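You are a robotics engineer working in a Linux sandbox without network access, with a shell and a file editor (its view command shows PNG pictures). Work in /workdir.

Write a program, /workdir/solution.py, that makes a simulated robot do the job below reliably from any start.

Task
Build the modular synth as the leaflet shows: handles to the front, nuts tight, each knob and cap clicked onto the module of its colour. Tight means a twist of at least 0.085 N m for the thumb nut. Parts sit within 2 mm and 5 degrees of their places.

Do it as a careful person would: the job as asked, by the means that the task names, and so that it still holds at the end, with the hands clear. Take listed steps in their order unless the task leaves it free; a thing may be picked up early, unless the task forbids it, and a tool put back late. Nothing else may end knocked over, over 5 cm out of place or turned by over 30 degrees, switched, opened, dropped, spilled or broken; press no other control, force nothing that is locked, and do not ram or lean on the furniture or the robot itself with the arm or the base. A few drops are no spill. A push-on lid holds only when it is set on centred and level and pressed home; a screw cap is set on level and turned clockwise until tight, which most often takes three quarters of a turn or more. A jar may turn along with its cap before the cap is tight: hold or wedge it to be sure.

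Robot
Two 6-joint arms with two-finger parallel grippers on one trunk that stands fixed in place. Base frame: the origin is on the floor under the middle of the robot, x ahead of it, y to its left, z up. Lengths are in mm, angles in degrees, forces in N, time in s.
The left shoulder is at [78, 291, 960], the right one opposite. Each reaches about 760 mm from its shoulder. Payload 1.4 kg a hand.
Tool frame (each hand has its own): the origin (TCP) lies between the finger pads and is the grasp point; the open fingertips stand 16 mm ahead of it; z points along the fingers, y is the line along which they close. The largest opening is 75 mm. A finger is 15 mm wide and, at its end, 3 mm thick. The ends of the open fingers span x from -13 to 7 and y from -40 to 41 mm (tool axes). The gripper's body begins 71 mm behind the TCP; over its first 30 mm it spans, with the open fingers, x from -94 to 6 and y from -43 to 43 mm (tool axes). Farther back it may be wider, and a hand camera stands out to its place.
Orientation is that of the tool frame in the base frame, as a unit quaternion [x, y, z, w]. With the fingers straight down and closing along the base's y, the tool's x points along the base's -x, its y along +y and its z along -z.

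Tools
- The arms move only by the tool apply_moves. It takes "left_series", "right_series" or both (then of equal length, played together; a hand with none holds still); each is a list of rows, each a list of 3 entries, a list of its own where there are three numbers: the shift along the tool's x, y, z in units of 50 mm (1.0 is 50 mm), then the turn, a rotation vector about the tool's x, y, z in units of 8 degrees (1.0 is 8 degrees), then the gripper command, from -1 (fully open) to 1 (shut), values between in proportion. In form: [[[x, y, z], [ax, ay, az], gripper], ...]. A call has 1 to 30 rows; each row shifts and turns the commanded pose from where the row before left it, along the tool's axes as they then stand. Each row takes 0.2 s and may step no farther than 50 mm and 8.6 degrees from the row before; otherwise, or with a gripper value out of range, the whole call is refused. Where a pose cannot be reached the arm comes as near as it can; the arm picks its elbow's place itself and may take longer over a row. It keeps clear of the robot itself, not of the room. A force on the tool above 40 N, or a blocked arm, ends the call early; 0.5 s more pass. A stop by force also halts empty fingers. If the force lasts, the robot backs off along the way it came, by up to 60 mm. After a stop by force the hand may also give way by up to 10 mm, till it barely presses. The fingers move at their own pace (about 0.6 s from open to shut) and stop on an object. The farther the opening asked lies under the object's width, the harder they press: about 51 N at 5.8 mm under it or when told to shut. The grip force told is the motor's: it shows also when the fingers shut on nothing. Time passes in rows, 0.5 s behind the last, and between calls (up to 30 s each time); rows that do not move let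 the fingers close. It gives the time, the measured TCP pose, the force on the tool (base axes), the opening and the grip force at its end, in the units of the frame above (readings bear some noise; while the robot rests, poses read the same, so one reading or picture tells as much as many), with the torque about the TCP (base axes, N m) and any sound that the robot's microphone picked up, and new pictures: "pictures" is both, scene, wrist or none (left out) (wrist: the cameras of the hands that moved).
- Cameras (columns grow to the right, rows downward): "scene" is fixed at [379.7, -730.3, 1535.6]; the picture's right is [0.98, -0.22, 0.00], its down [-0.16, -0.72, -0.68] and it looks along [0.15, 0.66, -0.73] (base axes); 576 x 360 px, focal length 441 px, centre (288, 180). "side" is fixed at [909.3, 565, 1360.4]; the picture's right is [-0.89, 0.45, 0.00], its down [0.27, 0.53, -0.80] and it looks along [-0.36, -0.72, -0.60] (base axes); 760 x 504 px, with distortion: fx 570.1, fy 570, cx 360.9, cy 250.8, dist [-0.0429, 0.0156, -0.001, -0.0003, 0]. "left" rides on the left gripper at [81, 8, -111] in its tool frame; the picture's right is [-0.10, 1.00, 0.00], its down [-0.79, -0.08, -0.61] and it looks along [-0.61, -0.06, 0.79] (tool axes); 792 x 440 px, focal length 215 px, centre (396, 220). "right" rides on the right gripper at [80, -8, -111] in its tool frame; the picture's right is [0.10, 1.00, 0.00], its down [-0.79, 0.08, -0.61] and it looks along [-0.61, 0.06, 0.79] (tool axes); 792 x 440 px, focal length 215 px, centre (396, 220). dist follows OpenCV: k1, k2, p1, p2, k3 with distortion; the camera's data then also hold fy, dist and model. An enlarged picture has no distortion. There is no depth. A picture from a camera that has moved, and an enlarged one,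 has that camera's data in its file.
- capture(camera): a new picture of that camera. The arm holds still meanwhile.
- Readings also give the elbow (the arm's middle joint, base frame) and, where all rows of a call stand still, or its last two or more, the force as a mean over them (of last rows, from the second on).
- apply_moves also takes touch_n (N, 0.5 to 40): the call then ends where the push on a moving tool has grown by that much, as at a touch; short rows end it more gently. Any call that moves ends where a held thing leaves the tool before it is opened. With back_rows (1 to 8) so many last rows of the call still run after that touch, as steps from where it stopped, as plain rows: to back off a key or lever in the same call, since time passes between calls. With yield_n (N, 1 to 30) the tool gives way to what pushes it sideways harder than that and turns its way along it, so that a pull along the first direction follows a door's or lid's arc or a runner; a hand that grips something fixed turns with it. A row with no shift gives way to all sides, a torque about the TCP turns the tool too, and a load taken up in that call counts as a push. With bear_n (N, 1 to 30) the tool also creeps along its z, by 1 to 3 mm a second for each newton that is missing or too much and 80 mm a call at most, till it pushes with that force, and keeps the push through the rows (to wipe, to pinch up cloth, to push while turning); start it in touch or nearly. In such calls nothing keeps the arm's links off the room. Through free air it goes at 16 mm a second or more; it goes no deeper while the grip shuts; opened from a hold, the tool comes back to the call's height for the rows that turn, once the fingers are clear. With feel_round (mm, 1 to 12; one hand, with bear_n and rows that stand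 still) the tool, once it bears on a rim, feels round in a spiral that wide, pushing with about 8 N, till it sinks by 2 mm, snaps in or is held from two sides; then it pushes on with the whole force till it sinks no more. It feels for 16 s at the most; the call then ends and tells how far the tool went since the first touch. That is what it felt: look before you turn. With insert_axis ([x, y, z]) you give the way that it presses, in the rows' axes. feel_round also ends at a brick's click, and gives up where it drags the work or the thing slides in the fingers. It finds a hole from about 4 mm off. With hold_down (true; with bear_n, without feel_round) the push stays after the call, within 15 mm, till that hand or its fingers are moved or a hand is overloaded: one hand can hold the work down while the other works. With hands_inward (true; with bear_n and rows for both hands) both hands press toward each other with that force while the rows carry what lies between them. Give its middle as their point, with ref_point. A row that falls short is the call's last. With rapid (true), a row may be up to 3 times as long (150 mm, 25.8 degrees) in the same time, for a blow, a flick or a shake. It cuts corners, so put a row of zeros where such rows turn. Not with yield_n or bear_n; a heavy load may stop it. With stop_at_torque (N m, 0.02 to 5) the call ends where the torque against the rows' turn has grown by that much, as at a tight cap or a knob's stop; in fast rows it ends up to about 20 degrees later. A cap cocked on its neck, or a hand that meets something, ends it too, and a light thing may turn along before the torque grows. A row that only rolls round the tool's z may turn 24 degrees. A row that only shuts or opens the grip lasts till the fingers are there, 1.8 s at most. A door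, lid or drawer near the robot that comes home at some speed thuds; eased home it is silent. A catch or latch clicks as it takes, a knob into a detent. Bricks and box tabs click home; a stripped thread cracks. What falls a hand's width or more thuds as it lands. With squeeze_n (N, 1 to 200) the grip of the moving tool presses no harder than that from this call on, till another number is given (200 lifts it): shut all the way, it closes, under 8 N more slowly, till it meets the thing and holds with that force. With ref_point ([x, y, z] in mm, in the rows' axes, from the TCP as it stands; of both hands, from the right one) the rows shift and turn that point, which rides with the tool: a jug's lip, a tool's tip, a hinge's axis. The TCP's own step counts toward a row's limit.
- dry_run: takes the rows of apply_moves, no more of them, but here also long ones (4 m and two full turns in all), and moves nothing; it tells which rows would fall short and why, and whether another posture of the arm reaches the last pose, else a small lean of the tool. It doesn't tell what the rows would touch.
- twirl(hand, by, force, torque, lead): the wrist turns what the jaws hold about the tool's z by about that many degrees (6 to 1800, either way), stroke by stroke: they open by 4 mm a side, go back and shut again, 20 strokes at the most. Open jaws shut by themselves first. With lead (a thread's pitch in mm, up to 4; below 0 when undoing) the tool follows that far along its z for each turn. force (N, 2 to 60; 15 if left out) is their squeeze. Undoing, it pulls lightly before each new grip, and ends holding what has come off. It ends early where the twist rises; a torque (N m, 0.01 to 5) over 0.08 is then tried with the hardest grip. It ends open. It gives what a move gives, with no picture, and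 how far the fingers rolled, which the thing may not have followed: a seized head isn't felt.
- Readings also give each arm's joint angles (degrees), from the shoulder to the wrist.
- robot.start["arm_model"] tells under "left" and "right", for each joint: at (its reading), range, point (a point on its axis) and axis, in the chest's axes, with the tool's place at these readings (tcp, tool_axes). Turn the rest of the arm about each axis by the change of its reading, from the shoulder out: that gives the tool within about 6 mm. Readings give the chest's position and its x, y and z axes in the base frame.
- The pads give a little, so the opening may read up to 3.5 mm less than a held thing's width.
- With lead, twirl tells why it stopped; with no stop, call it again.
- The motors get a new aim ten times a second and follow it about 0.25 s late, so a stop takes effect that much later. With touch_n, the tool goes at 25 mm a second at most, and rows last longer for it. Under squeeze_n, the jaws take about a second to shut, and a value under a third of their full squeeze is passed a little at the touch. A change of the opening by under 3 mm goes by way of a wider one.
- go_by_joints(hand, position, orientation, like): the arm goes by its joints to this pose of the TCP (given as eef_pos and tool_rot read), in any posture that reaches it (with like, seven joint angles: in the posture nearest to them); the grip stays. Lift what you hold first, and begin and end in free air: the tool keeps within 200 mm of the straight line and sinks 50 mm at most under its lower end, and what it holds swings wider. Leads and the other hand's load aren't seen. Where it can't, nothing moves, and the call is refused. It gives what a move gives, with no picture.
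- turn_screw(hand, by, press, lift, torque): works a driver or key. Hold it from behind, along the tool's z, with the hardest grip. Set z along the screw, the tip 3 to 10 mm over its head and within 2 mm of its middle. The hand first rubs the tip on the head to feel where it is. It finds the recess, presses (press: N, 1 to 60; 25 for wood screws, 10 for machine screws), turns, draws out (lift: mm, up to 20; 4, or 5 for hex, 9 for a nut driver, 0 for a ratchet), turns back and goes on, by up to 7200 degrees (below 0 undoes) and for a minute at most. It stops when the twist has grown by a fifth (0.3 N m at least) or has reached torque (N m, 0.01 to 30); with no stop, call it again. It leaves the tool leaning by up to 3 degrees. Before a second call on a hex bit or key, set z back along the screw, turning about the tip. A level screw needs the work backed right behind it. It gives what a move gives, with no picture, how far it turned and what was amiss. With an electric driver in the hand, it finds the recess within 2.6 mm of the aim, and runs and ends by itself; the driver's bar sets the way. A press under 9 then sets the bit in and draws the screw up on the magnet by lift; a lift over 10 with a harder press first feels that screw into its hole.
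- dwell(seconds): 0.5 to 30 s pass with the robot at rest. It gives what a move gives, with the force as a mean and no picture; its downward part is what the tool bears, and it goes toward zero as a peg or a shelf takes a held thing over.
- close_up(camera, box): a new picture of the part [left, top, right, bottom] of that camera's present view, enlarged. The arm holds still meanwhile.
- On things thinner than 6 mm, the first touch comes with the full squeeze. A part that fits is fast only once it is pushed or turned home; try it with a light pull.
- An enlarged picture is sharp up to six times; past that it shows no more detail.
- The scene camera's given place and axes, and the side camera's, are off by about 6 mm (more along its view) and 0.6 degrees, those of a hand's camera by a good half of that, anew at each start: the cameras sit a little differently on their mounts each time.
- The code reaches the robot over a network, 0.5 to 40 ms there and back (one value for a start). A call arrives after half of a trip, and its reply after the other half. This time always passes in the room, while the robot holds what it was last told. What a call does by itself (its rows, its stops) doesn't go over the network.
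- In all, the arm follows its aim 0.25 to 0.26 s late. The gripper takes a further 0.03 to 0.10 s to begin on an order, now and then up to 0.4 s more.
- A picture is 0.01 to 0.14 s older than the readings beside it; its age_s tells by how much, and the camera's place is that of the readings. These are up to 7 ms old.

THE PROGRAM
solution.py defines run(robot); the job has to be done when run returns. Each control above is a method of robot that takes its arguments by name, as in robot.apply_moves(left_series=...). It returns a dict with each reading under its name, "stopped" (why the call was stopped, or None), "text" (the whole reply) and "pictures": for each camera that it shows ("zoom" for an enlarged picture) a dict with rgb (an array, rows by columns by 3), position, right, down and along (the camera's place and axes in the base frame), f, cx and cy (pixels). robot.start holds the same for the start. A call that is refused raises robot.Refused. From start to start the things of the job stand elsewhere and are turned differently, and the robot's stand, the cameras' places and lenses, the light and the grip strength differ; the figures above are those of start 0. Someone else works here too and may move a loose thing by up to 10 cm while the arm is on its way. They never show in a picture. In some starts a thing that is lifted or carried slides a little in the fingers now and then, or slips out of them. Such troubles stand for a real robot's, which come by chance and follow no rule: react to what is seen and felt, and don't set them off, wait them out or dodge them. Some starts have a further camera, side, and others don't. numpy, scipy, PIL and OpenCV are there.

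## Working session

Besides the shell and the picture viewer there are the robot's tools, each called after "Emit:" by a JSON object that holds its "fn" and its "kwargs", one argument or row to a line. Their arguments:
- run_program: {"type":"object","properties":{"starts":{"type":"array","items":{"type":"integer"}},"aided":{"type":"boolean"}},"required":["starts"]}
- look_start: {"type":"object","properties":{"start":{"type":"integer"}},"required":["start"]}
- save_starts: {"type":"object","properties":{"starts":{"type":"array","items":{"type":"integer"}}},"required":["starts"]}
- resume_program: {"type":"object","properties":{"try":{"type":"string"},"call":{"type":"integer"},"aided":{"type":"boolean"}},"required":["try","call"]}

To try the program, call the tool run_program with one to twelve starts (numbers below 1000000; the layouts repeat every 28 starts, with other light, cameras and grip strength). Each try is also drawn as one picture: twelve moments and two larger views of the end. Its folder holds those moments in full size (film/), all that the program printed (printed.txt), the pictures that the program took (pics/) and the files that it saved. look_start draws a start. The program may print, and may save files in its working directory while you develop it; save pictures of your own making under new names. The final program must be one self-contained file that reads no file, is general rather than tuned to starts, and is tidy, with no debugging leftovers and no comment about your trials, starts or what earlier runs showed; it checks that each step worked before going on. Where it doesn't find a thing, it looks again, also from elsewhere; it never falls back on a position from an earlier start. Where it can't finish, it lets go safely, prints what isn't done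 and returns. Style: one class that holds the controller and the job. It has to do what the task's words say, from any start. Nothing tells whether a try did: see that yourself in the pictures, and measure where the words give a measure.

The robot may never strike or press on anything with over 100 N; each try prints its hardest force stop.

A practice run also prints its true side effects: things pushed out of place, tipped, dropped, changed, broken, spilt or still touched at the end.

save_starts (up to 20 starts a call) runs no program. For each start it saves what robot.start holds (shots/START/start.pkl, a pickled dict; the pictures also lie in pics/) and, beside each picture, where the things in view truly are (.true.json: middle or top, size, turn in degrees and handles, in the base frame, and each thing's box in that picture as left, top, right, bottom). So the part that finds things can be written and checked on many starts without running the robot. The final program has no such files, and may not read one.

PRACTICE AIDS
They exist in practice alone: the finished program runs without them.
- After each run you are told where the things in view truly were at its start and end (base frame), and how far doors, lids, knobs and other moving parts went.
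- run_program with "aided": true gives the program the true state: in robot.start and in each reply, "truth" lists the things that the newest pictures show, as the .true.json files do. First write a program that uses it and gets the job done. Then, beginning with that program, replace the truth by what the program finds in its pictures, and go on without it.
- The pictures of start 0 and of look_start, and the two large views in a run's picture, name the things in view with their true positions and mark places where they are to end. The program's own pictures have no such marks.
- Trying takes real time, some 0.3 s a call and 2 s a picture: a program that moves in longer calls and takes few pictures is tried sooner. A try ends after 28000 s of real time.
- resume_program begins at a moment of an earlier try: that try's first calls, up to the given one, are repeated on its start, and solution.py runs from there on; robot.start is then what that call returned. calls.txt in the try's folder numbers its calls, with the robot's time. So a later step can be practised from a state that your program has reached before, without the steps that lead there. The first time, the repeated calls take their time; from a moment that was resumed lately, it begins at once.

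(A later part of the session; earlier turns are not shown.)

```bash
cd /workdir; cat src/d_vision.py src/debug.py; cat mk.sh ov.sh res.py rep.py dev.py lv.py
```

```text
# ---------------------------------------------------------------- outlines in pictures

def view_of(picture):
    return Record(rgb=picture["rgb"], smooth=cv2.GaussianBlur(picture["rgb"].astype(np.float32), (0, 0), 0.7),
                  f=picture["f"], centre=np.array([picture["cx"], picture["cy"]]) - 0.5,
                  size=np.array(picture["rgb"].shape[1::-1]))


def pixels(view, points):
    """Where points of the camera's frame show, as column and row of the picture's array."""
    return points[..., :2] / np.maximum(points[..., 2:], 1.0) * view.f + view.centre


def in_view(view, points, border=3):
    places = pixels(view, points)
    return (points[..., 2] > 20) & (places > border).all(-1) & (places < view.size - 1 - border).all(-1)


def unblocked(points, blockers):
    """Which points of the camera's frame lie behind none of the blockers, each (shape, pose, margin)."""
    free = np.ones(len(points), bool)
    for shape, pose, margin in blockers:
        free[free] = ~hidden(shape, inv(pose)[:3, 3], carry(inv(pose), points[free]), margin)
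    return free


def sample(image, places):
    places = places.astype(np.float32)
    return cv2.remap(image, places[..., 0], places[..., 1], cv2.INTER_LINEAR, borderMode=cv2.BORDER_REPLICATE)


def likeness(rgb, paint):
    """A measure that is higher on the paint than on what is usually next to it."""
    r, g, b = np.moveaxis(np.log(rgb + 12.0), -1, 0)
    if paint == "red":
        return 1.3 * r - 1.8 * g + 0.5 * b
    if paint == "blue":
        return b - r
    if paint == "yellow":
        return 1.3 * g - b
    if paint == "green":
        return g - r
    if paint == "white":
        return b
    return (r + g + b) / (-3 if paint == "dark" else 3)


def outline(view, shape, pose, blockers):
    """The visible points of a shape's outline at a pose in the camera's frame, with inward normals."""
    eye = inv(pose)[:3, 3]
    facing = np.einsum("nij,nj->ni", shape.faces, eye - shape.points)
    index = np.flatnonzero(facing[:, 0] * facing[:, 1] < 0)
    index = index[in_view(view, carry(pose, shape.points[index]))]
    lifted = shape.points[index] + 1.25 * UP * shape.holes[index, None]
    index = index[~hidden(shape, eye, lifted, -0.05)]
    index = index[unblocked(carry(pose, shape.points[index]), blockers)]
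    points = shape.points[index]
    places = pixels(view, carry(pose, points))
    ways = (pixels(view, carry(pose, points + 0.01 * shape.steps[index])) - places) / 0.01
    lengths = norm(ways, axis=1) + 1e-9
    normals = ways[:, ::-1] * [1, -1] / lengths[:, None]
    inward = pixels(view, carry(pose, points - 0.01 * shape.faces[index].sum(1))) - places
    normals *= np.where((normals * inward).sum(1) < 0, -1, 1)[:, None]
    return Record(points=points, places=places, normals=normals, weights=np.minimum(lengths / 4, 1.5),
                  paints=shape.paints[index])


def edge_strengths(image, line, reach):
    """For each outline point, how much each offset along its normal looks like its edge."""
    offsets = np.arange(-reach - 2, reach + 3)
    places = line.places[:, None] + offsets[:, None] * line.normals[:, None]
    along = (line.normals[:, ::-1] * [1, -1])[:, None]
    colours = sum(sample(image, places + k * along) for k in (-1.2, 0, 1.2)) / 3
    steps = norm(colours[:, 3:-1] - colours[:, 1:-3], axis=2)
    strength = steps / (steps + 6 + 0.12 * colours[:, 2:-2].mean(2))
    for paint in set(line.paints) - {"any"}:
        chosen = line.paints == paint
        measure = likeness(colours[chosen], paint)
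        full = 0.25 if paint in ("red", "blue", "yellow", "green") else 0.08
        strength[chosen] *= np.clip((measure[:, 4:] - measure[:, :-4]) / full, 0, 1)
    return steps, strength


def edge_candidates(image, line, reach):
    """The offsets, to a fraction of a pixel, and the scores of the edges near each outline point."""
    steps, strength = edge_strengths(image, line, reach + 1)
    before, here, after = steps[:, :-2], steps[:, 1:-1], steps[:, 2:]
    fraction = np.clip((after - before) / (2 * np.maximum(2 * here - before - after, 1e-6)), -0.5, 0.5)
    scores = np.where((here >= before) & (here > after), strength[:, 1:-1], 0.0)
    return np.arange(-reach, reach + 1) + fraction, np.where(scores > 0.25, scores, 0.0)


def misses(view, line, pose):
    """How far the pose has taken each outline point along its normal, and that by each nudge."""
    arms = line.points @ pose[:3, :3].T
    points = arms + pose[:3, 3]
    depth = points[:, 2:]
    push = view.f / depth * np.c_[line.normals, -(line.normals * points[:, :2] / depth).sum(1)]
    gone = ((pixels(view, points) - line.places) * line.normals).sum(1)
    return gone, np.c_[push, np.radians(np.cross(arms, push))]


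def refine(views, shape, pose, guess, trust, blockers=(), widths=(8, 4, 2, 1)):
    """Pulls a pose onto the edges in views from one camera place; trust weighs the gap from guess."""
    fit = Record(pose=pose, share=0.0, seen=0.0, trust=trust, marks=[])
    for width in widths:
        lines = [(view, outline(view, shape, fit.pose, blockers)) for view in views]
        found = [(view, line, *edge_candidates(view.smooth, line, int(2.5 * width) + 1))
                 for view, line in lines if len(line.points)]
        if not found:
            return fit
        for sigma in width * np.array([1.0, 0.8, 0.65]):
            fit.trust, pull, fit.marks = trust.copy(), trust @ gap(guess, fit.pose), []
            for view, line, offsets, scores in found:
                gone, slopes = misses(view, line, fit.pose)
                apart = offsets - gone[:, None]
                votes = scores ** 2 * np.exp(-0.5 * (apart / (1.5 * sigma)) ** 2)
                best = np.arange(len(gone)), votes.argmax(1)
                weights = votes[best] * line.weights / (2 * max(sigma, 1.0))
                fit.trust += slopes.T @ (slopes * weights[:, None])
                pull += slopes.T @ (weights * apart[best])
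                fit.marks.append((view, line, offsets[best], (scores[best] > 0) & (abs(apart[best]) < 1.3)))
            fit.pose = nudged(fit.pose, np.linalg.solve(fit.trust, pull))
    fit.seen = sum(line.weights[hit].sum() for _, line, _, hit in fit.marks)
    fit.share = fit.seen / (3 + sum(line.weights.sum() for _, line, _, _ in fit.marks))
    return fit


def likely_shifts(view, shape, pose, reach, blockers=(), count=3):
    """The best slides of the outline over a shrunken picture, up to reach mm, as (score, pose, pixel size)."""
    line = outline(view, shape, pose, blockers)
    if len(line.points) < 8:
        return []
    middle = carry(pose, line.points).mean(0)
    span = reach * view.f / middle[2]
    shrink = float(np.clip(min(span / 12, np.ptp(line.places, axis=0).max() / 24), 1, 4))
    small = cv2.GaussianBlur(cv2.resize(view.smooth, None, fx=1 / shrink, fy=1 / shrink,
                                        interpolation=cv2.INTER_AREA), (0, 0), 0.8)
    steps = np.arange(-int(span / shrink) - 1, int(span / shrink) + 2)
    shifts = np.stack(np.meshgrid(steps, steps), -1).reshape(-1, 2)
    total = np.cumsum(line.weights)
    chosen = np.unique(np.searchsorted(total, np.linspace(0, total[-1], 160, endpoint=False)))
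    scores = np.zeros(len(shifts))
    for paint in set(line.paints[chosen]):
        index = chosen[line.paints[chosen] == paint]
        measure = likeness(small, paint)
        places = ((line.places[index] + 0.5) / shrink - 0.5)[:, None] + shifts
        rise = sample(measure, places + line.normals[index, None]) - sample(measure, places - line.normals[index, None])
        rise = abs(rise) if paint == "any" else np.maximum(rise, 0)
        scores += (rise / (rise + 0.15)).sum(0) / len(chosen)
    grid = scores.reshape(len(steps), -1)
    peaks = np.flatnonzero((grid >= cv2.dilate(grid, np.ones((5, 5)))).ravel())
    return [(scores[k], nudged(pose, np.r_[shifts[k] * shrink * middle[2] / view.f, 0, 0, 0, 0]), shrink)
            for k in peaks[np.argsort(-scores[peaks])[:count]]]


def trust_of(axes, shifts, turns):
    """The weight of a guess that may be off by so much along and about the given axes."""
    trust = np.zeros((6, 6))
    trust[:3, :3] = axes / np.square(shifts) @ axes.T
    trust[3:, 3:] = axes / np.square(turns) @ axes.T
    return trust


def locate(views, shape, guess, trust, reach, yaws=(0,), blockers=(), tries=3):
    """The best fit of a shape within reach mm of a guess; the first view is the widest."""
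    starts = [start for yaw in yaws for start in likely_shifts(views[0], shape, guess @ level(yaw=yaw), reach, blockers)]
    starts = sorted(starts, key=lambda start: -start[0])[:tries]
    fits = [refine(views[:1], shape, pose, guess, trust, blockers, (3 * size + 2, 1.5 * size + 1, 2, 1.3))
            for score, pose, size in starts if score > 0.7 * starts[0][0]]
    best = max(fits, key=lambda fit: fit.share * np.sqrt(fit.seen)).pose if fits else guess
    return refine(views, shape, best, guess, trust, blockers, (3, 1.5, 1))



# ================= DEV ONLY
import pickle, traceback, time, os, sys, zlib, base64
np.set_printoptions(precision=2,suppress=True,linewidth=220)
_OUT=open('o.txt','w'); _LOGF=open('log.pkl','wb'); _N=[0]; _B=[None]; _T0=time.time(); _CALLS=[]; _NC=[0]
def say(*a):
    print(f"{_B[0].reading['clock']:.0f}" if _B[0] else '',*a,file=_OUT); _OUT.flush()
def p6(T): return np.r_[T[:3,3],turn_of(T)].round(1)
def hl(T): return f"{T[:3,3].round()} h{np.degrees(np.arctan2(-T[0,1],T[1,1])):.0f} l{-np.degrees(np.arcsin(np.clip(T[2,0],-1,1))):.0f}"
def _pack(v):
    return dict(png=cv2.imencode('.jpg',v.rgb,[cv2.IMWRITE_JPEG_QUALITY,92,cv2.IMWRITE_JPEG_SAMPLING_FACTOR,cv2.IMWRITE_JPEG_SAMPLING_FACTOR_444])[1],f=v.f,centre=v.centre)
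def _log(**e):
    pickle.dump(e,_LOGF);_LOGF.flush();_N[0]+=1
def _wrap(name,before=None,after=None):
    if not hasattr(SynthBuilder,name): return
    f=getattr(SynthBuilder,name)
    def g(self,*a,**k):
        _B[0]=self
        if before: before(self,*a,**k)
        r=f(self,*a,**k)
        if after: after(self,r,*a,**k)
        return r
    setattr(SynthBuilder,name,g)
def _match(self,fit,arm,thing,*a,**k):
    guess,_,S=self.expect(arm,thing);cam=self.where(arm.camera);st=gap(fit.pose,guess)
    say(f'  #{_N[0]}',arm.hand[0],thing.name,'' if fit.good else 'BAD',f'sh {fit.share:.2f} n {fit.seen:.0f} sur {np.sqrt(st@inv(S)@st):.1f}','d',gap(cam@fit.pose,cam@guess).round(1))
    views=[m[0] for m in fit.marks] or [_V[0]]
    _log(t=self.reading['clock'],hand=arm.hand,name=thing.name,views=[_pack(v) for v in views],marks=[(i,pixels(m[0],carry(fit.pose,m[1].points)).astype(np.float32),m[3]) for i,m in enumerate(fit.marks)],pose=fit.pose,guess=guess,S=S,cam=cam,tool=self.where(arm.tool),width=self.width(arm),share=fit.share,good=fit.good,held=arm.held is thing,angles=arm.angles,aim=arm.aim,
        others=[(o.name,self.where(o)) for o in self.known(thing)],table=self.table.local[2,3])
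_wrap('match',after=_match)
_V=[None]
_wrap('close_up',after=lambda s,r,*a,**k:_V.__setitem__(0,r))
def _fa(s,arm,view,height):
    if not hasattr(view,'logged'):
        view.logged=1;say(f'  #{_N[0]} wide',arm.hand)
        _log(hand=arm.hand,name='wide',views=[{**_pack(view),'png':cv2.imencode('.png',view.rgb)[1]}],marks=[],share=0,cam=s.where(arm.camera),table=s.table.local[2,3],open=np.packbits(view.open))
_wrap('from_above',_fa)
def _take(s,r,reply):
    if reply.get('stopped'): say('STOPPED',reply['stopped'])
    if reply.get('heard'): say('HEARD',reply['heard'])
_wrap('take',after=_take)
def _send(s,r,arm,*a,**k):
    h=arm.hand;R=s.reading
    _CALLS.append(dict(t=R['clock'],hand=h,aim=arm.aim.copy(),q=arm.angles.copy(),w=np.r_[R[h+'_contact_force'],R[h+'_torque']],width=R[h+'_grip_width'],tool=s.where(arm.tool)))
_wrap('send',after=_send)
def state(b,arm,tag=''):
    r=b.reading;h=arm.hand
    say(tag,h[0],hl(b.where(arm.tool)),'F',r[h+'_contact_force'],'Tz',r[h+'_torque'][2],'w',r[h+'_grip_width'],'elb',arm.angles[2].round())
def pic(b,arm,points,tag,margin=10):
    v=b.close_up(arm,carry(inv(b.where(arm.camera)),points),margin);say(f'  #{_N[0]} pic',tag)
    _log(hand=arm.hand,name=tag,views=[_pack(v)],marks=[],share=0)
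def chart(b):
    z=b.table.local[2,3];im=np.dstack([np.clip(b.clutter-z,0,100)*2+55*(b.clutter>z+1),b.bare*90+b.lane*50,np.clip(b.terrain()-z,0,70)*2+100*b.covered()]).astype(np.uint8)[::-1,::-1]
    say(f'  #{_N[0]} chart');_log(hand='',name='chart',views=[dict(png=cv2.imencode('.png',im)[1])],marks=[],share=0)
def checkpoint(b,*a,**k):
    for arm in b.arms: arm.lens.rgb=arm.lens.smooth=None;arm.tool.shape=None
    for t in b.kit: t.kind=t.shape=None
    open(f'ck{_NC[0]}.pkl','wb').write(zlib.compress(pickle.dumps({k:v for k,v in b.__dict__.items() if k!='robot'}),1))
    for t in b.kit: t.kind=KINDS[t.name];t.shape=t.kind.shape
    say('CHECKPOINT call',_NC[0],f'real {time.time()-_T0:.0f}')
def _survey(b,r,*a,**k):
    chart(b);say('SURVEY',[(t.name,*b.where(t)[:2,3].round().astype(int).tolist(),round(yaw_of(b.where(t)))) for t in b.known() if t.parent is b.table],'MISSING',[t.name for t in b.kit if not t.parent],'z',b.table.local[2,3].round(1))
_wrap('survey',after=_survey)
_wrap('read_lettering',after=lambda s,r,*a:say('  front',round(s.best_look_at_wall,2),round(yaw_of(s.case.local))))
_wrap('plan',after=lambda s,r,t,*a,**k:say('PLAN',t.name,s.where(t)[:2,3].round(),f'{r.cost:.1f}',r.arm.hand,hl(s.where(t)@r.grip.pose),'rest',None if r.rest is None else p6(r.rest)))
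_wrap('plan_case',after=lambda s,r,*a:say('PLAN CASE',f'{r.cost:.1f}',p6(s.where(s.case)),'->',p6(r.place),r.arm and (r.arm.hand,hl(r.grip.pose))))
_wrap('plan_strokes',after=lambda s,r,n:say('STROKES',r[0].hand,len(r[1]),hl(s.where(n)@r[1][0])))
_wrap('grasp',after=lambda s,r,arm,t,g:(state(s,arm,'grasped '+t.name),say('   in hand',gap(inv(t.local),g.pose).round(1))))
_wrap('lower',after=lambda s,r,arm,at,*a,**k:state(s,arm,f'lowered {r:.1f} {gap(s.where(arm.tool),at)[:2].round(1)}'))
_wrap('stroke',after=lambda s,r,arm,*a,**k:state(s,arm,f'stroke {r}'))
_wrap('press',after=lambda s,r,arm,*a,**k:state(s,arm,f'press {a}'))
_wrap('misfit',after=lambda s,r,*a,**k:say('   misfit',r.round(1)))
_wrap('mount',lambda s,step:(checkpoint(s),say('=== MOUNT',step.name,step.seat[:2,3])))
_wrap('place_case',lambda s:(checkpoint(s),say('=== CASE')))
class _Abort(Exception): pass
_SB=[0];MAX_SETBACKS=4;MAX_REAL=2700;_print=print
def print(*a,**k):
    _print(*a,**k)
    if 'file' not in k and str(a[0]).startswith('Setback'):
        say('!!! SETBACK call',_NC[0],*a,[f.name for f in traceback.extract_tb(sys.exc_info()[2]) if f.name!='g']);_SB[0]+=1
        if _SB[0]>MAX_SETBACKS or time.time()-_T0>MAX_REAL: raise _Abort()
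class _Robot:
    def __init__(s,r): s.r=r
    def __getattr__(s,n):
        v=getattr(s.r,n)
        if n in('start','Refused'): return v
        def f(*a,**k):
            _NC[0]+=1;return v(*a,**k)
        return f
def run(robot):
    try:
        if 'RESUME' in globals():
            b=SynthBuilder.__new__(SynthBuilder);b.__dict__.update(pickle.loads(zlib.decompress(base64.b64decode(RESUME))));b.robot=_Robot(robot);_NC[0]=RESUME_CALL
            for t in b.kit: t.kind=KINDS[t.name];t.shape=t.kind.shape
            SynthBuilder.get_ready=lambda s:None
            if any(s.done for s in b.steps) or RESUME_PLACED: SynthBuilder.place_case=lambda s:None
        else: b=SynthBuilder(_Robot(robot))
        _B[0]=b
        experiment(b) if 'experiment' in globals() else b.build()
    except _Abort: say('ABORT')
    except Exception:
        say(traceback.format_exc()); print(traceback.format_exc()[-600:])
    finally:
        say('END calls',_NC[0],f'real {time.time()-_T0:.0f}');pickle.dump(_CALLS,open('calls.pkl','wb'))
#!/bin/bash
# mk.sh [experiment files]: dev build
cd /workdir; cat src/[a-w]_*.py src/debug.py "$@" > solution.py; python -c "import ast;ast.parse(open('solution.py').read())"
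#!/bin/bash
# ov.sh RUN : overview without matches
grep -v "   #\|  front\|in hand\|CHECKPOINT" runs/*${1/_/_start}/o.txt | sed 's/SURVEY.*MISSING/SURVEY MISSING/; s/ (the readings.*measured one//; s/   */ /g' | cut -c1-${2:-150}
import sys,base64
from lv import rundir
# res.py RUN CALL [placed] -> tmp/res.py
open('/workdir/tmp/res.py','w').write(f"\nRESUME={base64.b64encode(open(rundir(sys.argv[1])+f'/ck{sys.argv[2]}.pkl','rb').read())!r}\nRESUME_CALL={sys.argv[2]}\nRESUME_PLACED={len(sys.argv)>3}\n")
import glob
def rep(a,b,n=1):
    hit=[f for f in glob.glob('/workdir/src/*.py') if a in open(f).read()]
    assert len(hit)==1,(hit,a)
    s=open(hit[0]).read();assert s.count(a)==n,(s.count(a),a)
    open(hit[0],'w').write(s.replace(a,b))
def method(name,new):
    import re
    for f in glob.glob('/workdir/src/[a-w]_*.py'):
        s=open(f).read();m=re.search(r'^( *)def '+name+r'\(.*\n(?:\1 .*\n|\n(?=\1 ))*',s,re.M)
        if m: open(f,'w').write(s[:m.start()]+(new.strip('\n')+'\n' if new else '')+s[m.end()+(not new):]);return
    assert 0,name
import zlib,pickle,sys,glob,json,time,os
sys.path.insert(0,'/workdir')
from lv import sheet,label,getlog,rundir
if os.path.exists('/workdir/tmp/a.png'): os.remove('/workdir/tmp/a.png')
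open('/workdir/tmp/all.py','w').write(''.join(open(f).read() for f in sorted(glob.glob('/workdir/src/[a-w]_*.py'))))
exec(compile(open('/workdir/tmp/all.py').read(),'/workdir/tmp/all.py','exec'))
np.set_printoptions(precision=2,suppress=True,linewidth=200)
def draw(view,fit,im=None,k=1):
    if im is None: im=cv2.resize(view.rgb,None,fx=k,fy=k,interpolation=cv2.INTER_CUBIC)
    for v,line,off,hit in fit.marks:
        if v is not view: continue
        P=(pixels(view,carry(fit.pose,line.points))+.5)*k-.5
        for p,h in zip(P,hit): cv2.circle(im,tuple(int(round(a*16)) for a in p),12,(0,255,0) if h else (255,0,255),-1,cv2.LINE_AA,4)
    return im
def unpack(v):
    return view_of(dict(rgb=cv2.imdecode(v['png'],1),f=v['f'],cx=v['centre'][0]+.5,cy=v['centre'][1]+.5))
def blockers_of(e):
    B=inv(e['cam']);T=B@e['tool']
    return [(PALM,T,.8)]+[(FINGERS[s],T@level(y=s*e['width']/2),.8) for s in (1,-1)]+[(KINDS[n].shape,B@P,-.3) for n,P in e['others']]
def ck(run,n=None):
    fs=sorted(glob.glob(rundir(run)+'/ck*.pkl'),key=lambda f:int(f.split('ck')[-1][:-4]))
    b=SynthBuilder.__new__(SynthBuilder);b.__dict__.update(pickle.loads(zlib.decompress(open(fs[0] if n is None else rundir(run)+f'/ck{n}.pkl','rb').read())))
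    for t in b.kit: t.kind=KINDS[t.name];t.shape=t.kind.shape
    return b
def p6(T): return np.r_[T[:3,3],turn_of(T)].round(1)
def hl(T): return f"{T[:3,3].round()} h{np.degrees(np.arctan2(-T[0,1],T[1,1])):.0f} l{-np.degrees(np.arcsin(np.clip(T[2,0],-1,1))):.0f}"
def truth_of(s):
    seen={}
    for f in glob.glob(f'/workdir/shots/{s}/**/*.true.json',recursive=True):
        for t in json.load(open(f))['things']: seen[(t['name'],tuple(t['centre']))]=t
    return list(seen.values())
import sys,pickle,cv2,numpy as np,glob
def sheet(ims,cols,scale,out='/workdir/tmp/a.png'):
    ims=[cv2.resize(i,None,fx=scale,fy=scale,interpolation=cv2.INTER_AREA if scale<1 else cv2.INTER_CUBIC) for i in ims]
    h=max(i.shape[0] for i in ims);w=max(i.shape[1] for i in ims)
    M=np.zeros((h*((len(ims)+cols-1)//cols),w*cols,3),np.uint8)
    for k,i in enumerate(ims): M[k//cols*h:k//cols*h+i.shape[0],k%cols*w:k%cols*w+i.shape[1]]=i
    cv2.imwrite(out,M[...,::-1])
def label(im,t,s=0.8):
    im=np.ascontiguousarray(im).copy();cv2.putText(im,t,(5,25),0,s,(0,0,0),5);cv2.putText(im,t,(5,25),0,s,(255,255,0),2);return im
def rundir(d):
    if '_' in d and 'start' not in d: return glob.glob('/workdir/runs/*'+d.replace('_','_start'))[0]
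    return glob.glob(f'/workdir/runs/{d}*')[0]
def getlog(d):
    f=open(rundir(d)+'/log.pkl','rb');L=[]
    while True:
        try: L.append(pickle.load(f))
        except Exception: return L[0] if isinstance(L[0],list) else L
if __name__=='__main__':
    # lv.py run cols scale idx[.view][r] ...
    L=getlog(sys.argv[1]);ims=[]
    for a in sys.argv[4:] or map(str,range(len(L))):
        raw=a.endswith('r');a=a.rstrip('r').split('.');e=L[int(a[0])]
        for k,v in enumerate(e['views']):
            if len(a)>1 and int(a[1])!=k: continue
            im=cv2.imdecode(v['png'],1)
            for j,P,hit in e['marks']:
                if j==k and not raw:
                    for p,h in zip(P,hit): cv2.circle(im,tuple(int(round(c*16)) for c in p),14,(0,255,0) if h else (255,0,255),-1,cv2.LINE_AA,4)
            ims.append(label(im,f"{a[0]}.{k} {e['hand']} {e['name']} {e['share']:.2f}"))
    sheet(ims,int(sys.argv[2]),float(sys.argv[3]))
```

```bash
cd /workdir; ls runs | tail -8; ./ov.sh 022_28 170 | tail -70
```

```text
020_start2
020_start3
021_start28
021_start30
021_start39
022_start28
022_start3
022_start30
571 grasped nut l [538. 188. 753.] h-15 l20 F [4.1, -1.4, 5.4] Tz 0.0 w 14.1 elb 87.0
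588 lowered 17.8 [-2.3 1.5] l [525. 21. 825.] h-27 l20 F [-7.2, 5.1, 18.7] Tz -0.04 w 13.8 elb 56.0
588 misfit [ 2.5 19.2]
594 lowered 17.7 [-1. 0.8] l [527. 20. 825.] h-27 l20 F [-7.6, 5.0, 19.5] Tz 0.07 w 13.8 elb 55.0
594 misfit [ 0.1 19.1]
600 lowered 17.5 [-0.5 0.7] l [527. 20. 825.] h-27 l20 F [-2.5, 2.8, 21.6] Tz 0.0 w 13.8 elb 55.0
600 misfit [ 0.3 19.1]
607 lowered 17.5 [-0.2 0.4] l [527. 20. 825.] h-27 l21 F [-1.8, 1.1, 20.7] Tz 0.05 w 13.8 elb 56.0
607 misfit [ 0.6 19.1]
619 lowered 17.9 [ 1.2 -0.6] l [528. 19. 825.] h-27 l21 F [-5.1, 2.9, 20.0] Tz -0.03 w 13.8 elb 57.0
619 misfit [ 2. 19.2]
631 lowered 18.1 [ 2.1 -1.4] l [528. 19. 826.] h-27 l22 F [-7.4, 5.4, 19.4] Tz 0.02 w 13.8 elb 58.0
631 misfit [ 2.3 19.3]
637 lowered 18.1 [ 1.9 -1.1] l [527. 19. 826.] h-27 l22 F [-1.0, 1.2, 21.4] Tz 0.02 w 13.8 elb 59.0
637 misfit [ 1.2 19.3]
644 lowered 18.1 [ 1.8 -1.1] l [527. 19. 826.] h-27 l22 F [-7.0, 4.5, 21.5] Tz 0.03 w 13.8 elb 58.0
644 misfit [ 1.2 19.3]
646 !!! SETBACK call 819 Setback: the nut doesn't go onto its seat. ['attempt', 'mount', 'insert']
656 lowered -0.9 [-2.1 0.6] l [407. 225. 753.] h-15 l21 F [-5.3, 1.3, 9.2] Tz -0.04 w 13.8 elb 129.0
665 SURVEY MISSING [] z 735.4
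665 === MOUNT nut [61.25 76.5 ]
665 PLAN nut [410. 225.] 0.9 left [408. 225. 755.] h-15 l20 rest None
665 PLAN nut [495. 160.] 0.9 left [493. 161. 755.] h-15 l20 rest None
665 PLAN nut [528. 18.] 0.9 left [526. 19. 813.] h-27 l20 rest None
665 PLAN nut [ 545. -276.] 2.6 right [ 542. -276. 754.] h0 l28 rest None
679 grasped nut l [410. 225. 756.] h-15 l20 F [-0.2, 1.0, -0.1] Tz -0.04 w 13.6 elb 128.0
698 lowered 18.1 [-1.8 1. ] l [527. 20. 828.] h-27 l20 F [-1.2, 0.8, 21.7] Tz -0.01 w 13.6 elb 55.0
698 misfit [ 1.8 19.2]
711 lowered 17.8 [-2. 1.5] l [528. 20. 827.] h-27 l21 F [-2.0, 1.8, 22.6] Tz 0.02 w 13.6 elb 55.0
711 misfit [ 1.3 19.2]
723 lowered 17.9 [-2.3 1.1] l [528. 19. 828.] h-27 l21 F [-2.4, 0.6, 22.4] Tz 0.05 w 13.6 elb 54.0
723 misfit [ 0.9 19.1]
730 lowered 18.3 [-2.2 1.2] l [528. 19. 828.] h-27 l21 F [-3.4, 1.9, 22.0] Tz -0.03 w 13.6 elb 55.0
730 misfit [ 0.8 19.3]
736 lowered 18.3 [-1.6 0.5] l [529. 19. 828.] h-27 l21 F [-5.9, 3.8, 19.7] Tz -0.01 w 13.6 elb 56.0
736 misfit [ 0.5 19.3]
742 lowered 17.2 [-0.9 0.5] l [529. 19. 827.] h-27 l21 F [-7.4, 5.5, 22.1] Tz 0.04 w 13.6 elb 56.0
742 misfit [ 0.1 19. ]
748 lowered 17.5 [-1.3 0.1] l [529. 19. 827.] h-27 l22 F [-2.9, 1.3, 24.2] Tz 0.07 w 13.6 elb 57.0
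748 misfit [ 0.1 19.1]
755 lowered 17.5 [-0.5 0.1] l [529. 20. 827.] h-27 l22 F [-2.9, 0.8, 23.5] Tz 0.05 w 13.6 elb 59.0
755 misfit [ 0.4 19.2]
757 !!! SETBACK call 975 Setback: the nut doesn't go onto its seat. ['attempt', 'mount', 'insert']
766 lowered -0.6 [-1.6 1.1] l [410. 225. 756.] h-15 l22 F [-0.7, 0.1, 6.1] Tz -0.02 w 13.6 elb 129.0
776 SURVEY MISSING [] z 735.5
776 === MOUNT nut [61.25 76.5 ]
776 PLAN nut [410. 225.] 0.9 left [409. 226. 755.] h-15 l20 rest None
776 PLAN nut [495. 160.] 0.9 left [493. 161. 755.] h-15 l20 rest None
776 PLAN nut [529. 19.] 0.9 left [527. 20. 813.] h-27 l20 rest None
776 PLAN nut [ 545. -276.] 2.7 right [ 542. -276. 755.] h0 l28 rest None
791 grasped nut l [407. 226. 755.] h-15 l20 F [2.9, -0.2, 0.1] Tz -0.06 w 13.7 elb 128.0
811 lowered 17.2 [-4.1 1.6] l [524. 23. 825.] h-42 l19 F [-0.8, 1.2, 20.9] Tz -0.03 w 13.6 elb 54.0
811 misfit [ 4.6 18.4]
824 lowered 17.2 [-1.3 1.2] l [529. 21. 825.] h-42 l20 F [-6.1, 6.0, 20.3] Tz 0.02 w 13.6 elb 53.0
824 misfit [ 1.3 18.4]
836 lowered 17.4 [0.4 0.9] l [528. 21. 825.] h-43 l20 F [-7.0, 5.9, 19.0] Tz 0.0 w 13.6 elb 55.0
836 misfit [ 1.6 18.4]
849 lowered 17.3 [ 1.1 -0.1] l [528. 20. 825.] h-43 l21 F [-0.8, 1.7, 21.2] Tz -0.02 w 13.6 elb 55.0
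849 misfit [ 1.7 18.4]
856 lowered 16.7 [-0.4 0.3] l [526. 21. 825.] h-43 l21 F [-6.7, 5.4, 19.7] Tz -0.03 w 13.6 elb 57.0
856 misfit [ 0.7 18.5]
863 lowered 17.5 [-0.8 0.2] l [527. 22. 825.] h-42 l21 F [-1.6, 0.7, 21.8] Tz 0.06 w 13.6 elb 56.0
863 misfit [ 0.8 18.6]
875 lowered 17.3 [-0.8 0.4] l [526. 21. 825.] h-43 l21 F [-3.9, 4.2, 21.2] Tz 0.01 w 13.6 elb 57.0
875 misfit [ 0.8 18.4]
882 lowered 17.5 [-1.1 0.5] l [526. 21. 826.] h-43 l21 F [-1.5, 2.3, 21.8] Tz -0.01 w 13.6 elb 57.0
882 misfit [ 0.7 18.5]
884 !!! SETBACK call 1156 Setback: the nut doesn't go onto its seat. ['attempt', 'mount', 'insert']
884 ABORT
884 END calls 1156 real 1909
```

```bash
cd /workdir; ./ov.sh 022_3 170 | tail -60
```

```text
333 misfit [0.8 1.5]
333 === MOUNT white module [ 0. -76.5]
333 PLAN white module [ 622. -150.] 0.9 right [ 574. -153. 786.] h3 l20 rest None
352 grasped white module r [ 574. -152. 786.] h3 l20 F [-9.4, -3.1, 1.4] Tz -0.01 w 13.5 elb 60.0
369 lowered -0.1 [-0.1 -0. ] r [353. -46. 813.] h-17 l20 F [-1.1, -0.5, 9.8] Tz -0.06 w 13.5 elb 106.0
369 misfit [1.3 1.3]
375 misfit [1.4 0.6]
375 misfit [1.4 0.6]
375 === MOUNT nut [61.25 76.5 ]
375 PLAN nut [499. 243.] 0.2 left [498. 243. 758.] h-15 l16 rest None
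375 PLAN nut [365. 290.] 0.2 left [364. 290. 758.] h-0 l16 rest None
375 PLAN nut [447. 201.] 0.2 left [446. 201. 758.] h-15 l16 rest None
375 PLAN nut [ 522. -147.] 3.0 right [ 519. -148. 758.] h15 l28 rest None
390 grasped nut l [446. 202. 759.] h-15 l16 F [0.0, 0.3, 2.3] Tz 0.01 w 12.8 elb 105.0
402 lowered 4.5 [-0.5 0.5] l [499. 72. 817.] h-31 l17 F [-1.6, 1.1, 8.3] Tz -0.01 w 12.8 elb 65.0
402 misfit [0.4 5.1]
410 !!! SETBACK call 484 Setback: the case is not seen where it was expected. ['attempt', 'mount', 'inspect', 'track']
570 SURVEY MISSING [] z 738.8
570 === MOUNT nut [61.25 76.5 ]
570 PLAN nut [499. 242.] 0.2 left [498. 243. 758.] h-15 l16 rest None
570 PLAN nut [366. 290.] 0.2 left [364. 290. 758.] h-0 l16 rest None
570 PLAN nut [499. 71.] 0.2 left [498. 72. 817.] h-31 l16 rest None
570 PLAN nut [ 522. -147.] 2.9 right [ 519. -148. 758.] h15 l28 rest None
594 grasped nut l [365. 289. 758.] h0 l16 F [-0.9, 0.0, 2.9] Tz -0.01 w 13.4 elb 132.0
600 !!! SETBACK call 608 Setback: the case is not seen where it was expected. ['attempt', 'mount', 'insert', 'track']
610 STOPPED stopped in row 11 (left hand): the force on the tool passed its limit at 40 N
610 !!! SETBACK call 610 Setback: the left arm was stopped: stopped in row 11 (left hand): the force on the tool passed its limit at 40 N. ['attempt', 'recover', 'empty_h
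623 lowered -3.6 [-1.8 0.6] l [446. 213. 754.] h-15 l16 F [-3.6, 0.7, 11.1] Tz 0.02 w 13.2 elb 106.0
645 SURVEY MISSING [] z 738.9
645 === MOUNT nut [61.25 76.5 ]
645 PLAN nut [499. 242.] 0.2 left [498. 243. 758.] h-15 l16 rest None
645 PLAN nut [446. 213.] 0.2 left [445. 213. 758.] h-15 l16 rest None
645 PLAN nut [501. 71.] 0.2 left [500. 71. 817.] h-31 l16 rest None
645 PLAN nut [ 522. -147.] 3.0 right [ 519. -148. 758.] h15 l28 rest None
652 !!! SETBACK call 655 Setback: the nut is not seen where it was expected. ['attempt', 'mount', 'fetch', 'pick', 'grasp', 'straddle', 'track']
753 SURVEY MISSING ['nut'] z 738.6
753 === MOUNT nut [61.25 76.5 ]
753 PLAN nut [499. 242.] 0.2 left [498. 243. 758.] h-15 l16 rest None
753 PLAN nut [500. 71.] 0.2 left [499. 72. 817.] h-31 l16 rest None
753 PLAN nut [ 522. -147.] 3.0 right [ 519. -148. 758.] h15 l28 rest None
768 grasped nut l [499. 243. 758.] h-15 l16 F [-0.9, 0.8, 1.1] Tz 0.03 w 12.5 elb 91.0
784 lowered 17.8 [-2.3 1.3] l [497. 72. 830.] h-16 l16 F [-1.9, 2.0, 22.0] Tz 0.02 w 12.5 elb 64.0
784 misfit [ 1.8 19.1]
796 lowered 18.4 [-2.3 1.1] l [497. 71. 830.] h-16 l16 F [-3.7, 3.1, 19.7] Tz -0.01 w 12.5 elb 63.0
796 misfit [ 1.5 19.2]
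807 lowered 18.0 [-2.8 1.5] l [497. 71. 830.] h-16 l16 F [-6.4, 4.3, 22.5] Tz 0.01 w 12.5 elb 63.0
807 misfit [ 1.3 19.1]
819 lowered 18.1 [-2.9 1.3] l [498. 71. 830.] h-16 l16 F [-8.1, 2.6, 24.0] Tz 0.03 w 12.5 elb 63.0
819 misfit [ 1. 19.1]
830 lowered 18.7 [-2.4 1.2] l [498. 71. 830.] h-16 l16 F [-7.0, 3.6, 22.8] Tz 0.0 w 12.5 elb 63.0
830 misfit [ 0.8 19.5]
836 lowered 18.1 [-0.9 0.5] l [500. 70. 830.] h-16 l17 F [-5.4, 2.9, 21.0] Tz 0.09 w 12.5 elb 63.0
836 misfit [ 0.9 19.4]
842 lowered 18.5 [-0.5 0.7] l [499. 70. 830.] h-16 l17 F [-6.4, 2.5, 24.1] Tz 0.08 w 12.5 elb 64.0
842 misfit [ 1.1 19.5]
848 lowered 18.0 [0.7 0.1] l [500. 70. 830.] h-16 l17 F [-6.0, 3.2, 23.8] Tz -0.05 w 12.5 elb 65.0
848 misfit [ 1.4 19.4]
849 !!! SETBACK call 1112 Setback: the nut doesn't go onto its seat. ['attempt', 'mount', 'insert']
849 ABORT
849 END calls 1112 real 1661
```

```bash
cd /workdir; awk '$1>=375 && $1<=660' runs/022_start3/o.txt | grep -v "PLAN" | sed 's/SURVEY.*MISSING/SURVEY MISSING/; s/   */ /g' | cut -c1-130 | head -120
```

```text
375 #192 r case sh 0.73 n 3434 sur 1.1 d [ 0.4 0.7 0.8 0.1 -0. 0. ]
375 #193 r white module sh 0.85 n 535 sur 0.7 d [ 0.4 -0.1 -0.8 0.1 0.1 0.1]
375 misfit [1.4 0.6]
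375 misfit [1.4 0.6]
375 CHECKPOINT call 442 real 624
375 === MOUNT nut [61.25 76.5 ]
386 #194 l nut sh 0.93 n 194 sur 0.8 d [-0. 1.2 -0.4 0.2 0.1 0. ]
388 #195 l nut sh 0.98 n 215 sur 1.1 d [-0.3 -0.8 -0.2 0.2 0.1 0.1]
389 #196 l nut sh 0.98 n 222 sur 0.8 d [-0.4 0.3 -0.1 0.1 0.2 -0. ]
390 grasped nut l [446. 202. 759.] h-15 l16 F [0.0, 0.3, 2.3] Tz 0.01 w 12.8 elb 105.0
390 in hand [ 0.2 0.6 0.8 -0.1 -0.1 0.1]
392 #197 l nut sh 0.96 n 126 sur 0.6 d [ 0.5 0.5 -0.1 0. 0.1 -0. ]
395 #198 l case sh 0.71 n 4529 sur 1.2 d [-0.2 -0.5 -0.4 -0.3 0.1 -0.2]
395 #199 l nut sh 0.77 n 102 sur 0.1 d [ 0.1 -0. -0.1 0. 0. -0. ]
398 #200 l case sh 0.72 n 4689 sur 0.9 d [-0.2 -0.5 0.1 -0. 0.1 -0.1]
398 #201 l nut sh 0.88 n 116 sur 0.2 d [ 0. -0.1 -0.1 -0. 0.1 -0. ]
402 lowered 4.5 [-0.5 0.5] l [499. 72. 817.] h-31 l17 F [-1.6, 1.1, 8.3] Tz -0.01 w 12.8 elb 65.0
402 #202 l case sh 0.73 n 4702 sur 1.1 d [-0.4 0.2 -0.6 -0. 0.2 -0.1]
402 #203 l nut sh 0.90 n 119 sur 0.3 d [-0. 0.1 -0. 0.3 0.2 -0. ]
402 misfit [0.4 5.1]
410 #204 l case BAD sh 0.59 n 2256 sur 2.4 d [ 1.2 -2.1 2. -0.5 0.1 0. ]
410 #205 l case BAD sh 0.59 n 2254 sur 1.6 d [ 1.3 -2.1 1.6 -0.5 0.1 0. ]
410 #206 l case BAD sh 0.59 n 2279 sur 1.0 d [ 0.8 -2.6 0.5 -0.6 0.1 0.1]
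410 !!! SETBACK call 484 Setback: the case is not seen where it was expected. ['attempt', 'mount', 'inspect', 'track']
425 #207 wide left
425 #208 l case BAD sh 0.66 n 3150 sur 1.1 d [-1.2 -0.1 -1.1 -0.4 -0.2 -2.1]
425 #209 l case BAD sh 0.38 n 2291 sur 0.3 d [-0.6 -0.5 -0.5 0.2 0.1 -2.1]
425 #210 l case BAD sh 0.29 n 607 sur 3.7 d [-0.1 0.2 0.9 -0.2 -1.8 -0.3]
425 #211 l case BAD sh 0.35 n 2229 sur 1.6 d [ 2. -2.6 -1.9 -0.5 0.1 -1.4]
425 #212 l case BAD sh 0.67 n 3187 sur 1.2 d [-1.9 -0.3 -1.6 -0.4 -0.1 -1.5]
451 #213 wide right
451 #214 r case BAD sh 0.75 n 3819 sur 0.9 d [-2.6 1.8 -0.7 -0. -0.2 -1.6]
451 #215 r case BAD sh 0.45 n 2676 sur 2.8 d [-6.2 2.7 -1.1 0.1 -0.8 -2. ]
451 #216 r case BAD sh 0.74 n 3773 sur 0.8 d [-1.6 1.2 -0.6 -0. -0.2 -1. ]
451 #217 r case BAD sh 0.46 n 2761 sur 0.9 d [-4.7 1.6 -0.6 0.1 0.2 -0.7]
475 #218 wide left
475 #219 l case BAD sh 0.15 n 261 sur 3.6 d [22.8 -8.4 -7.7 -0.9 0.3 6.3]
475 #220 l case BAD sh 0.14 n 209 sur 2.1 d [ 15.4 24.8 -11.3 0.7 0.7 6.6]
485 #221 wide left
485 #222 l case BAD sh 0.69 n 1410 sur 1.8 d [ 3.4 -2.6 -1.7 -0.6 -0.1 -1.9]
485 #223 l case BAD sh 0.76 n 1550 sur 1.7 d [24.1 -8.1 -2. -0.4 0.6 -1.9]
485 #224 l case BAD sh 0.21 n 296 sur 6.3 d [ 7.6 44.8 -22.4 0.1 0.9 -0.7]
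485 #225 l case BAD sh 0.19 n 213 sur 1.9 d [ 6.1 25.5 -0.3 0.1 -0.7 7.7]
485 #226 l case BAD sh 0.24 n 350 sur 5.7 d [ 6.3 46.4 -21.9 -1.6 1.2 -3. ]
498 #227 wide left
498 #228 l case BAD sh 0.76 n 1648 sur 0.9 d [-0.6 -0.3 -0.8 -0.2 0.4 -2. ]
498 #229 l case BAD sh 0.76 n 1658 sur 1.0 d [21.3 -6.2 -0.9 -0.2 0.4 -2. ]
498 #230 l case BAD sh 0.34 n 724 sur 2.2 d [-3.4 0.5 -1.2 0.3 1.1 -2.3]
498 #231 l case BAD sh 0.76 n 1665 sur 0.9 d [-3.5 -0.5 -1.1 -0.2 0.4 -1.4]
498 #232 l case BAD sh 0.76 n 1664 sur 1.0 d [20.5 -6.4 -1.1 -0.2 0.4 -1.3]
498 #233 l case BAD sh 0.35 n 746 sur 2.3 d [-8.1 0. -1.8 0.2 1.2 -1.8]
523 #234 wide right
523 #235 r case BAD sh 0.75 n 1145 sur 1.5 d [ 1.8 0.7 -1.8 -0.1 -0.1 -1.4]
523 #236 r case BAD sh 0.75 n 1153 sur 1.5 d [23.6 -5.4 -1.8 -0.1 -0.1 -1.4]
523 #237 r case BAD sh 0.74 n 1152 sur 1.6 d [-30.6 10.5 -2. -0.1 -0. -1.4]
523 #238 r case BAD sh 0.74 n 1137 sur 1.6 d [-1.4 2. -2. -0.1 -0. -0.8]
523 #239 r case BAD sh 0.75 n 1152 sur 1.7 d [24.5 -4. -2.1 -0.1 -0. -0.8]
523 #240 r case BAD sh 0.74 n 1154 sur 1.7 d [-29.6 9.9 -2.1 -0.1 -0. -0.8]
543 #241 wide right
543 #242 r case BAD sh 0.12 n 221 sur 3.6 d [-6.3 21.1 -3.9 0.6 0.4 -6.4]
558 #243 wide left
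570 #244 wide right
570 #245 r case BAD sh 0.74 n 1415 sur 1.7 d [ 0.5 3.4 -1.7 -0.5 0.1 -1.6]
570 #246 r case BAD sh 0.76 n 1422 sur 1.6 d [22.5 -4.5 -1.9 -0.5 -0. -1.6]
570 #247 r case BAD sh 0.76 n 1425 sur 1.7 d [-21.5 8.7 -1.9 -0.5 0. 3.4]
570 #248 r case sh 0.78 n 1428 sur 1.6 d [-0.4 2.9 -1.9 -0.5 0. -1. ]
570 #249 chart
570 SURVEY MISSING [] z 738.8
570 CHECKPOINT call 586 real 973
570 === MOUNT nut [61.25 76.5 ]
590 #250 l nut sh 0.97 n 198 sur 0.3 d [ 0. -0.2 -0.1 -0.1 0.3 0. ]
591 #251 l nut sh 0.97 n 214 sur 0.7 d [ 0.1 -0.4 -0.4 0. 0.2 0. ]
593 #252 l nut sh 0.98 n 225 sur 0.6 d [-0.2 0.3 0.1 -0.1 0.3 0.1]
594 grasped nut l [365. 289. 758.] h0 l16 F [-0.9, 0.0, 2.9] Tz -0.01 w 13.4 elb 132.0
594 in hand [ 0.8 -0.3 -0.8 0.2 -0.3 0. ]
595 #253 l nut sh 0.97 n 132 sur 0.4 d [ 0.2 -0.2 -0.2 0.2 0.2 0. ]
600 #254 l case BAD sh 0.69 n 3198 sur 1.1 d [ 0.9 -0.2 -0.4 -0.3 -0.1 -0.4]
600 #255 l case BAD sh 0.68 n 3198 sur 0.8 d [ 0.8 -0.1 -0.3 -0.3 -0.1 -0.4]
600 #256 l case BAD sh 0.68 n 3203 sur 0.6 d [ 0.7 -0.1 -0.3 -0.3 -0.1 -0.4]
600 !!! SETBACK call 608 Setback: the case is not seen where it was expected. ['attempt', 'mount', 'insert', 'track']
610 STOPPED stopped in row 11 (left hand): the force on the tool passed its limit at 40 N (the readings are from after the stop); 
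610 !!! SETBACK call 610 Setback: the left arm was stopped: stopped in row 11 (left hand): the force on the tool passed its limit 
614 #257 l nut BAD sh 0.24 n 33 sur 1.0 d [ 0. 0.4 -0.2 -0.3 0.2 0. ]
614 #258 l nut BAD sh 0.44 n 55 sur 6.2 d [ 3.2 1.9 -2.4 1.1 18.9 -0.3]
614 #259 l nut BAD sh 0.66 n 72 sur 3.9 d [-2.9 4.6 4.5 8.4 34.8 -0.6]
623 lowered -3.6 [-1.8 0.6] l [446. 213. 754.] h-15 l16 F [-3.6, 0.7, 11.1] Tz 0.02 w 13.2 elb 106.0
630 #260 wide left
630 #261 l case BAD sh 0.72 n 3525 sur 0.8 d [-2.8 -0.3 -0.5 -0.4 -0.2 -1.7]
630 #262 l case BAD sh 0.39 n 2572 sur 0.8 d [ 0.2 -1.4 -0.5 -0.4 -0.3 -1.5]
630 #263 l case BAD sh 0.34 n 2270 sur 0.8 d [ 6.8 -3.2 -0.2 -0.2 -0.5 -1.3]
630 #264 l case BAD sh 0.73 n 3533 sur 0.8 d [ 0.1 -0.6 -0.6 -0.4 -0.2 -1.1]
645 #265 wide left
645 #266 l case sh 0.79 n 1618 sur 0.9 d [ 1.9 -0.9 -0.5 -0.4 0.3 -2. ]
645 #267 chart
645 SURVEY MISSING [] z 738.9
645 CHECKPOINT call 650 real 1092
645 === MOUNT nut [61.25 76.5 ]
652 #268 l nut BAD sh 0.55 n 109 sur 2.2 d [ 7.7 -2.8 1.4 -0.9 -0. -0.1]
652 #269 l nut BAD sh 0.56 n 110 sur 2.0 d [ 7.6 -2.7 1.5 -0.9 -0. -0.1]
652 #270 l nut BAD sh 0.51 n 100 sur 1.6 d [ 7.5 -2.7 1.7 -1.1 0.1 0. ]
652 !!! SETBACK call 655 Setback: the nut is not seen where it was expected. ['attempt', 'mount', 'fetch', 'pick', 'grasp', 'strad
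660 #271 wide left
660 #272 l nut BAD sh 0.23 n 53 sur 0.4 d [-1.4 -4.4 1. 0.2 -0.3 -0. ]
660 #273 l nut BAD sh 0.00 n 0 sur 1.1 d [-1.9 6.1 -4.4 0. 0. 0. ]
660 #274 l nut sh 0.98 n 147 sur 0.5 d [-8.3 -5.7 1.9 0.2 -0.3 0. ]
660 #275 l nut BAD sh 0.28 n 30 sur 0.5 d [-1.9 4. 2. -0.2 -0.4 0. ]
660 #276 l nut BAD sh 0.25 n 34 sur 0.2 d [-6.8 -9.4 0.3 -0.1 -0.1 -0. ]
660 #277 l nut BAD sh 0.29 n 49 sur 2.3 d [-11. -6.6 8.6 -0.1 -1.3 -0.1]
660 #278 l nut BAD sh 0.00 n 0 sur 1.9 d [-3.6 10.5 -8.2 0. 0. 0. ]
660 #279 l nut BAD sh 0.24 n 21 sur 0.3 d [ 5.5 -9. -1.1 0. 0.2 -0. ]
660 #280 l nut BAD sh 0.00 n 0 sur 1.9 d [-3.9 7.5 -8.3 0. 0. 0. ]
660 #281 l nut BAD sh 0.22 n 50 sur 0.2 d [-7.4 4.3 0.3 -0. -0.2 0. ]
660 #282 l nut BAD sh 0.00 n 0 sur 1.9 d [-3.7 9. -8.3 0. 0. 0. ]
660 #283 l nut BAD sh 0.24 n 21 sur 0.3 d [ 5.7 0.6 -1.4 0. 0.3 0. ]
660 #284 l nut BAD sh 0.27 n 23 sur 0.3 d [ 9.4 -6.5 -1.2 -0. 0.3 -0. ]
```

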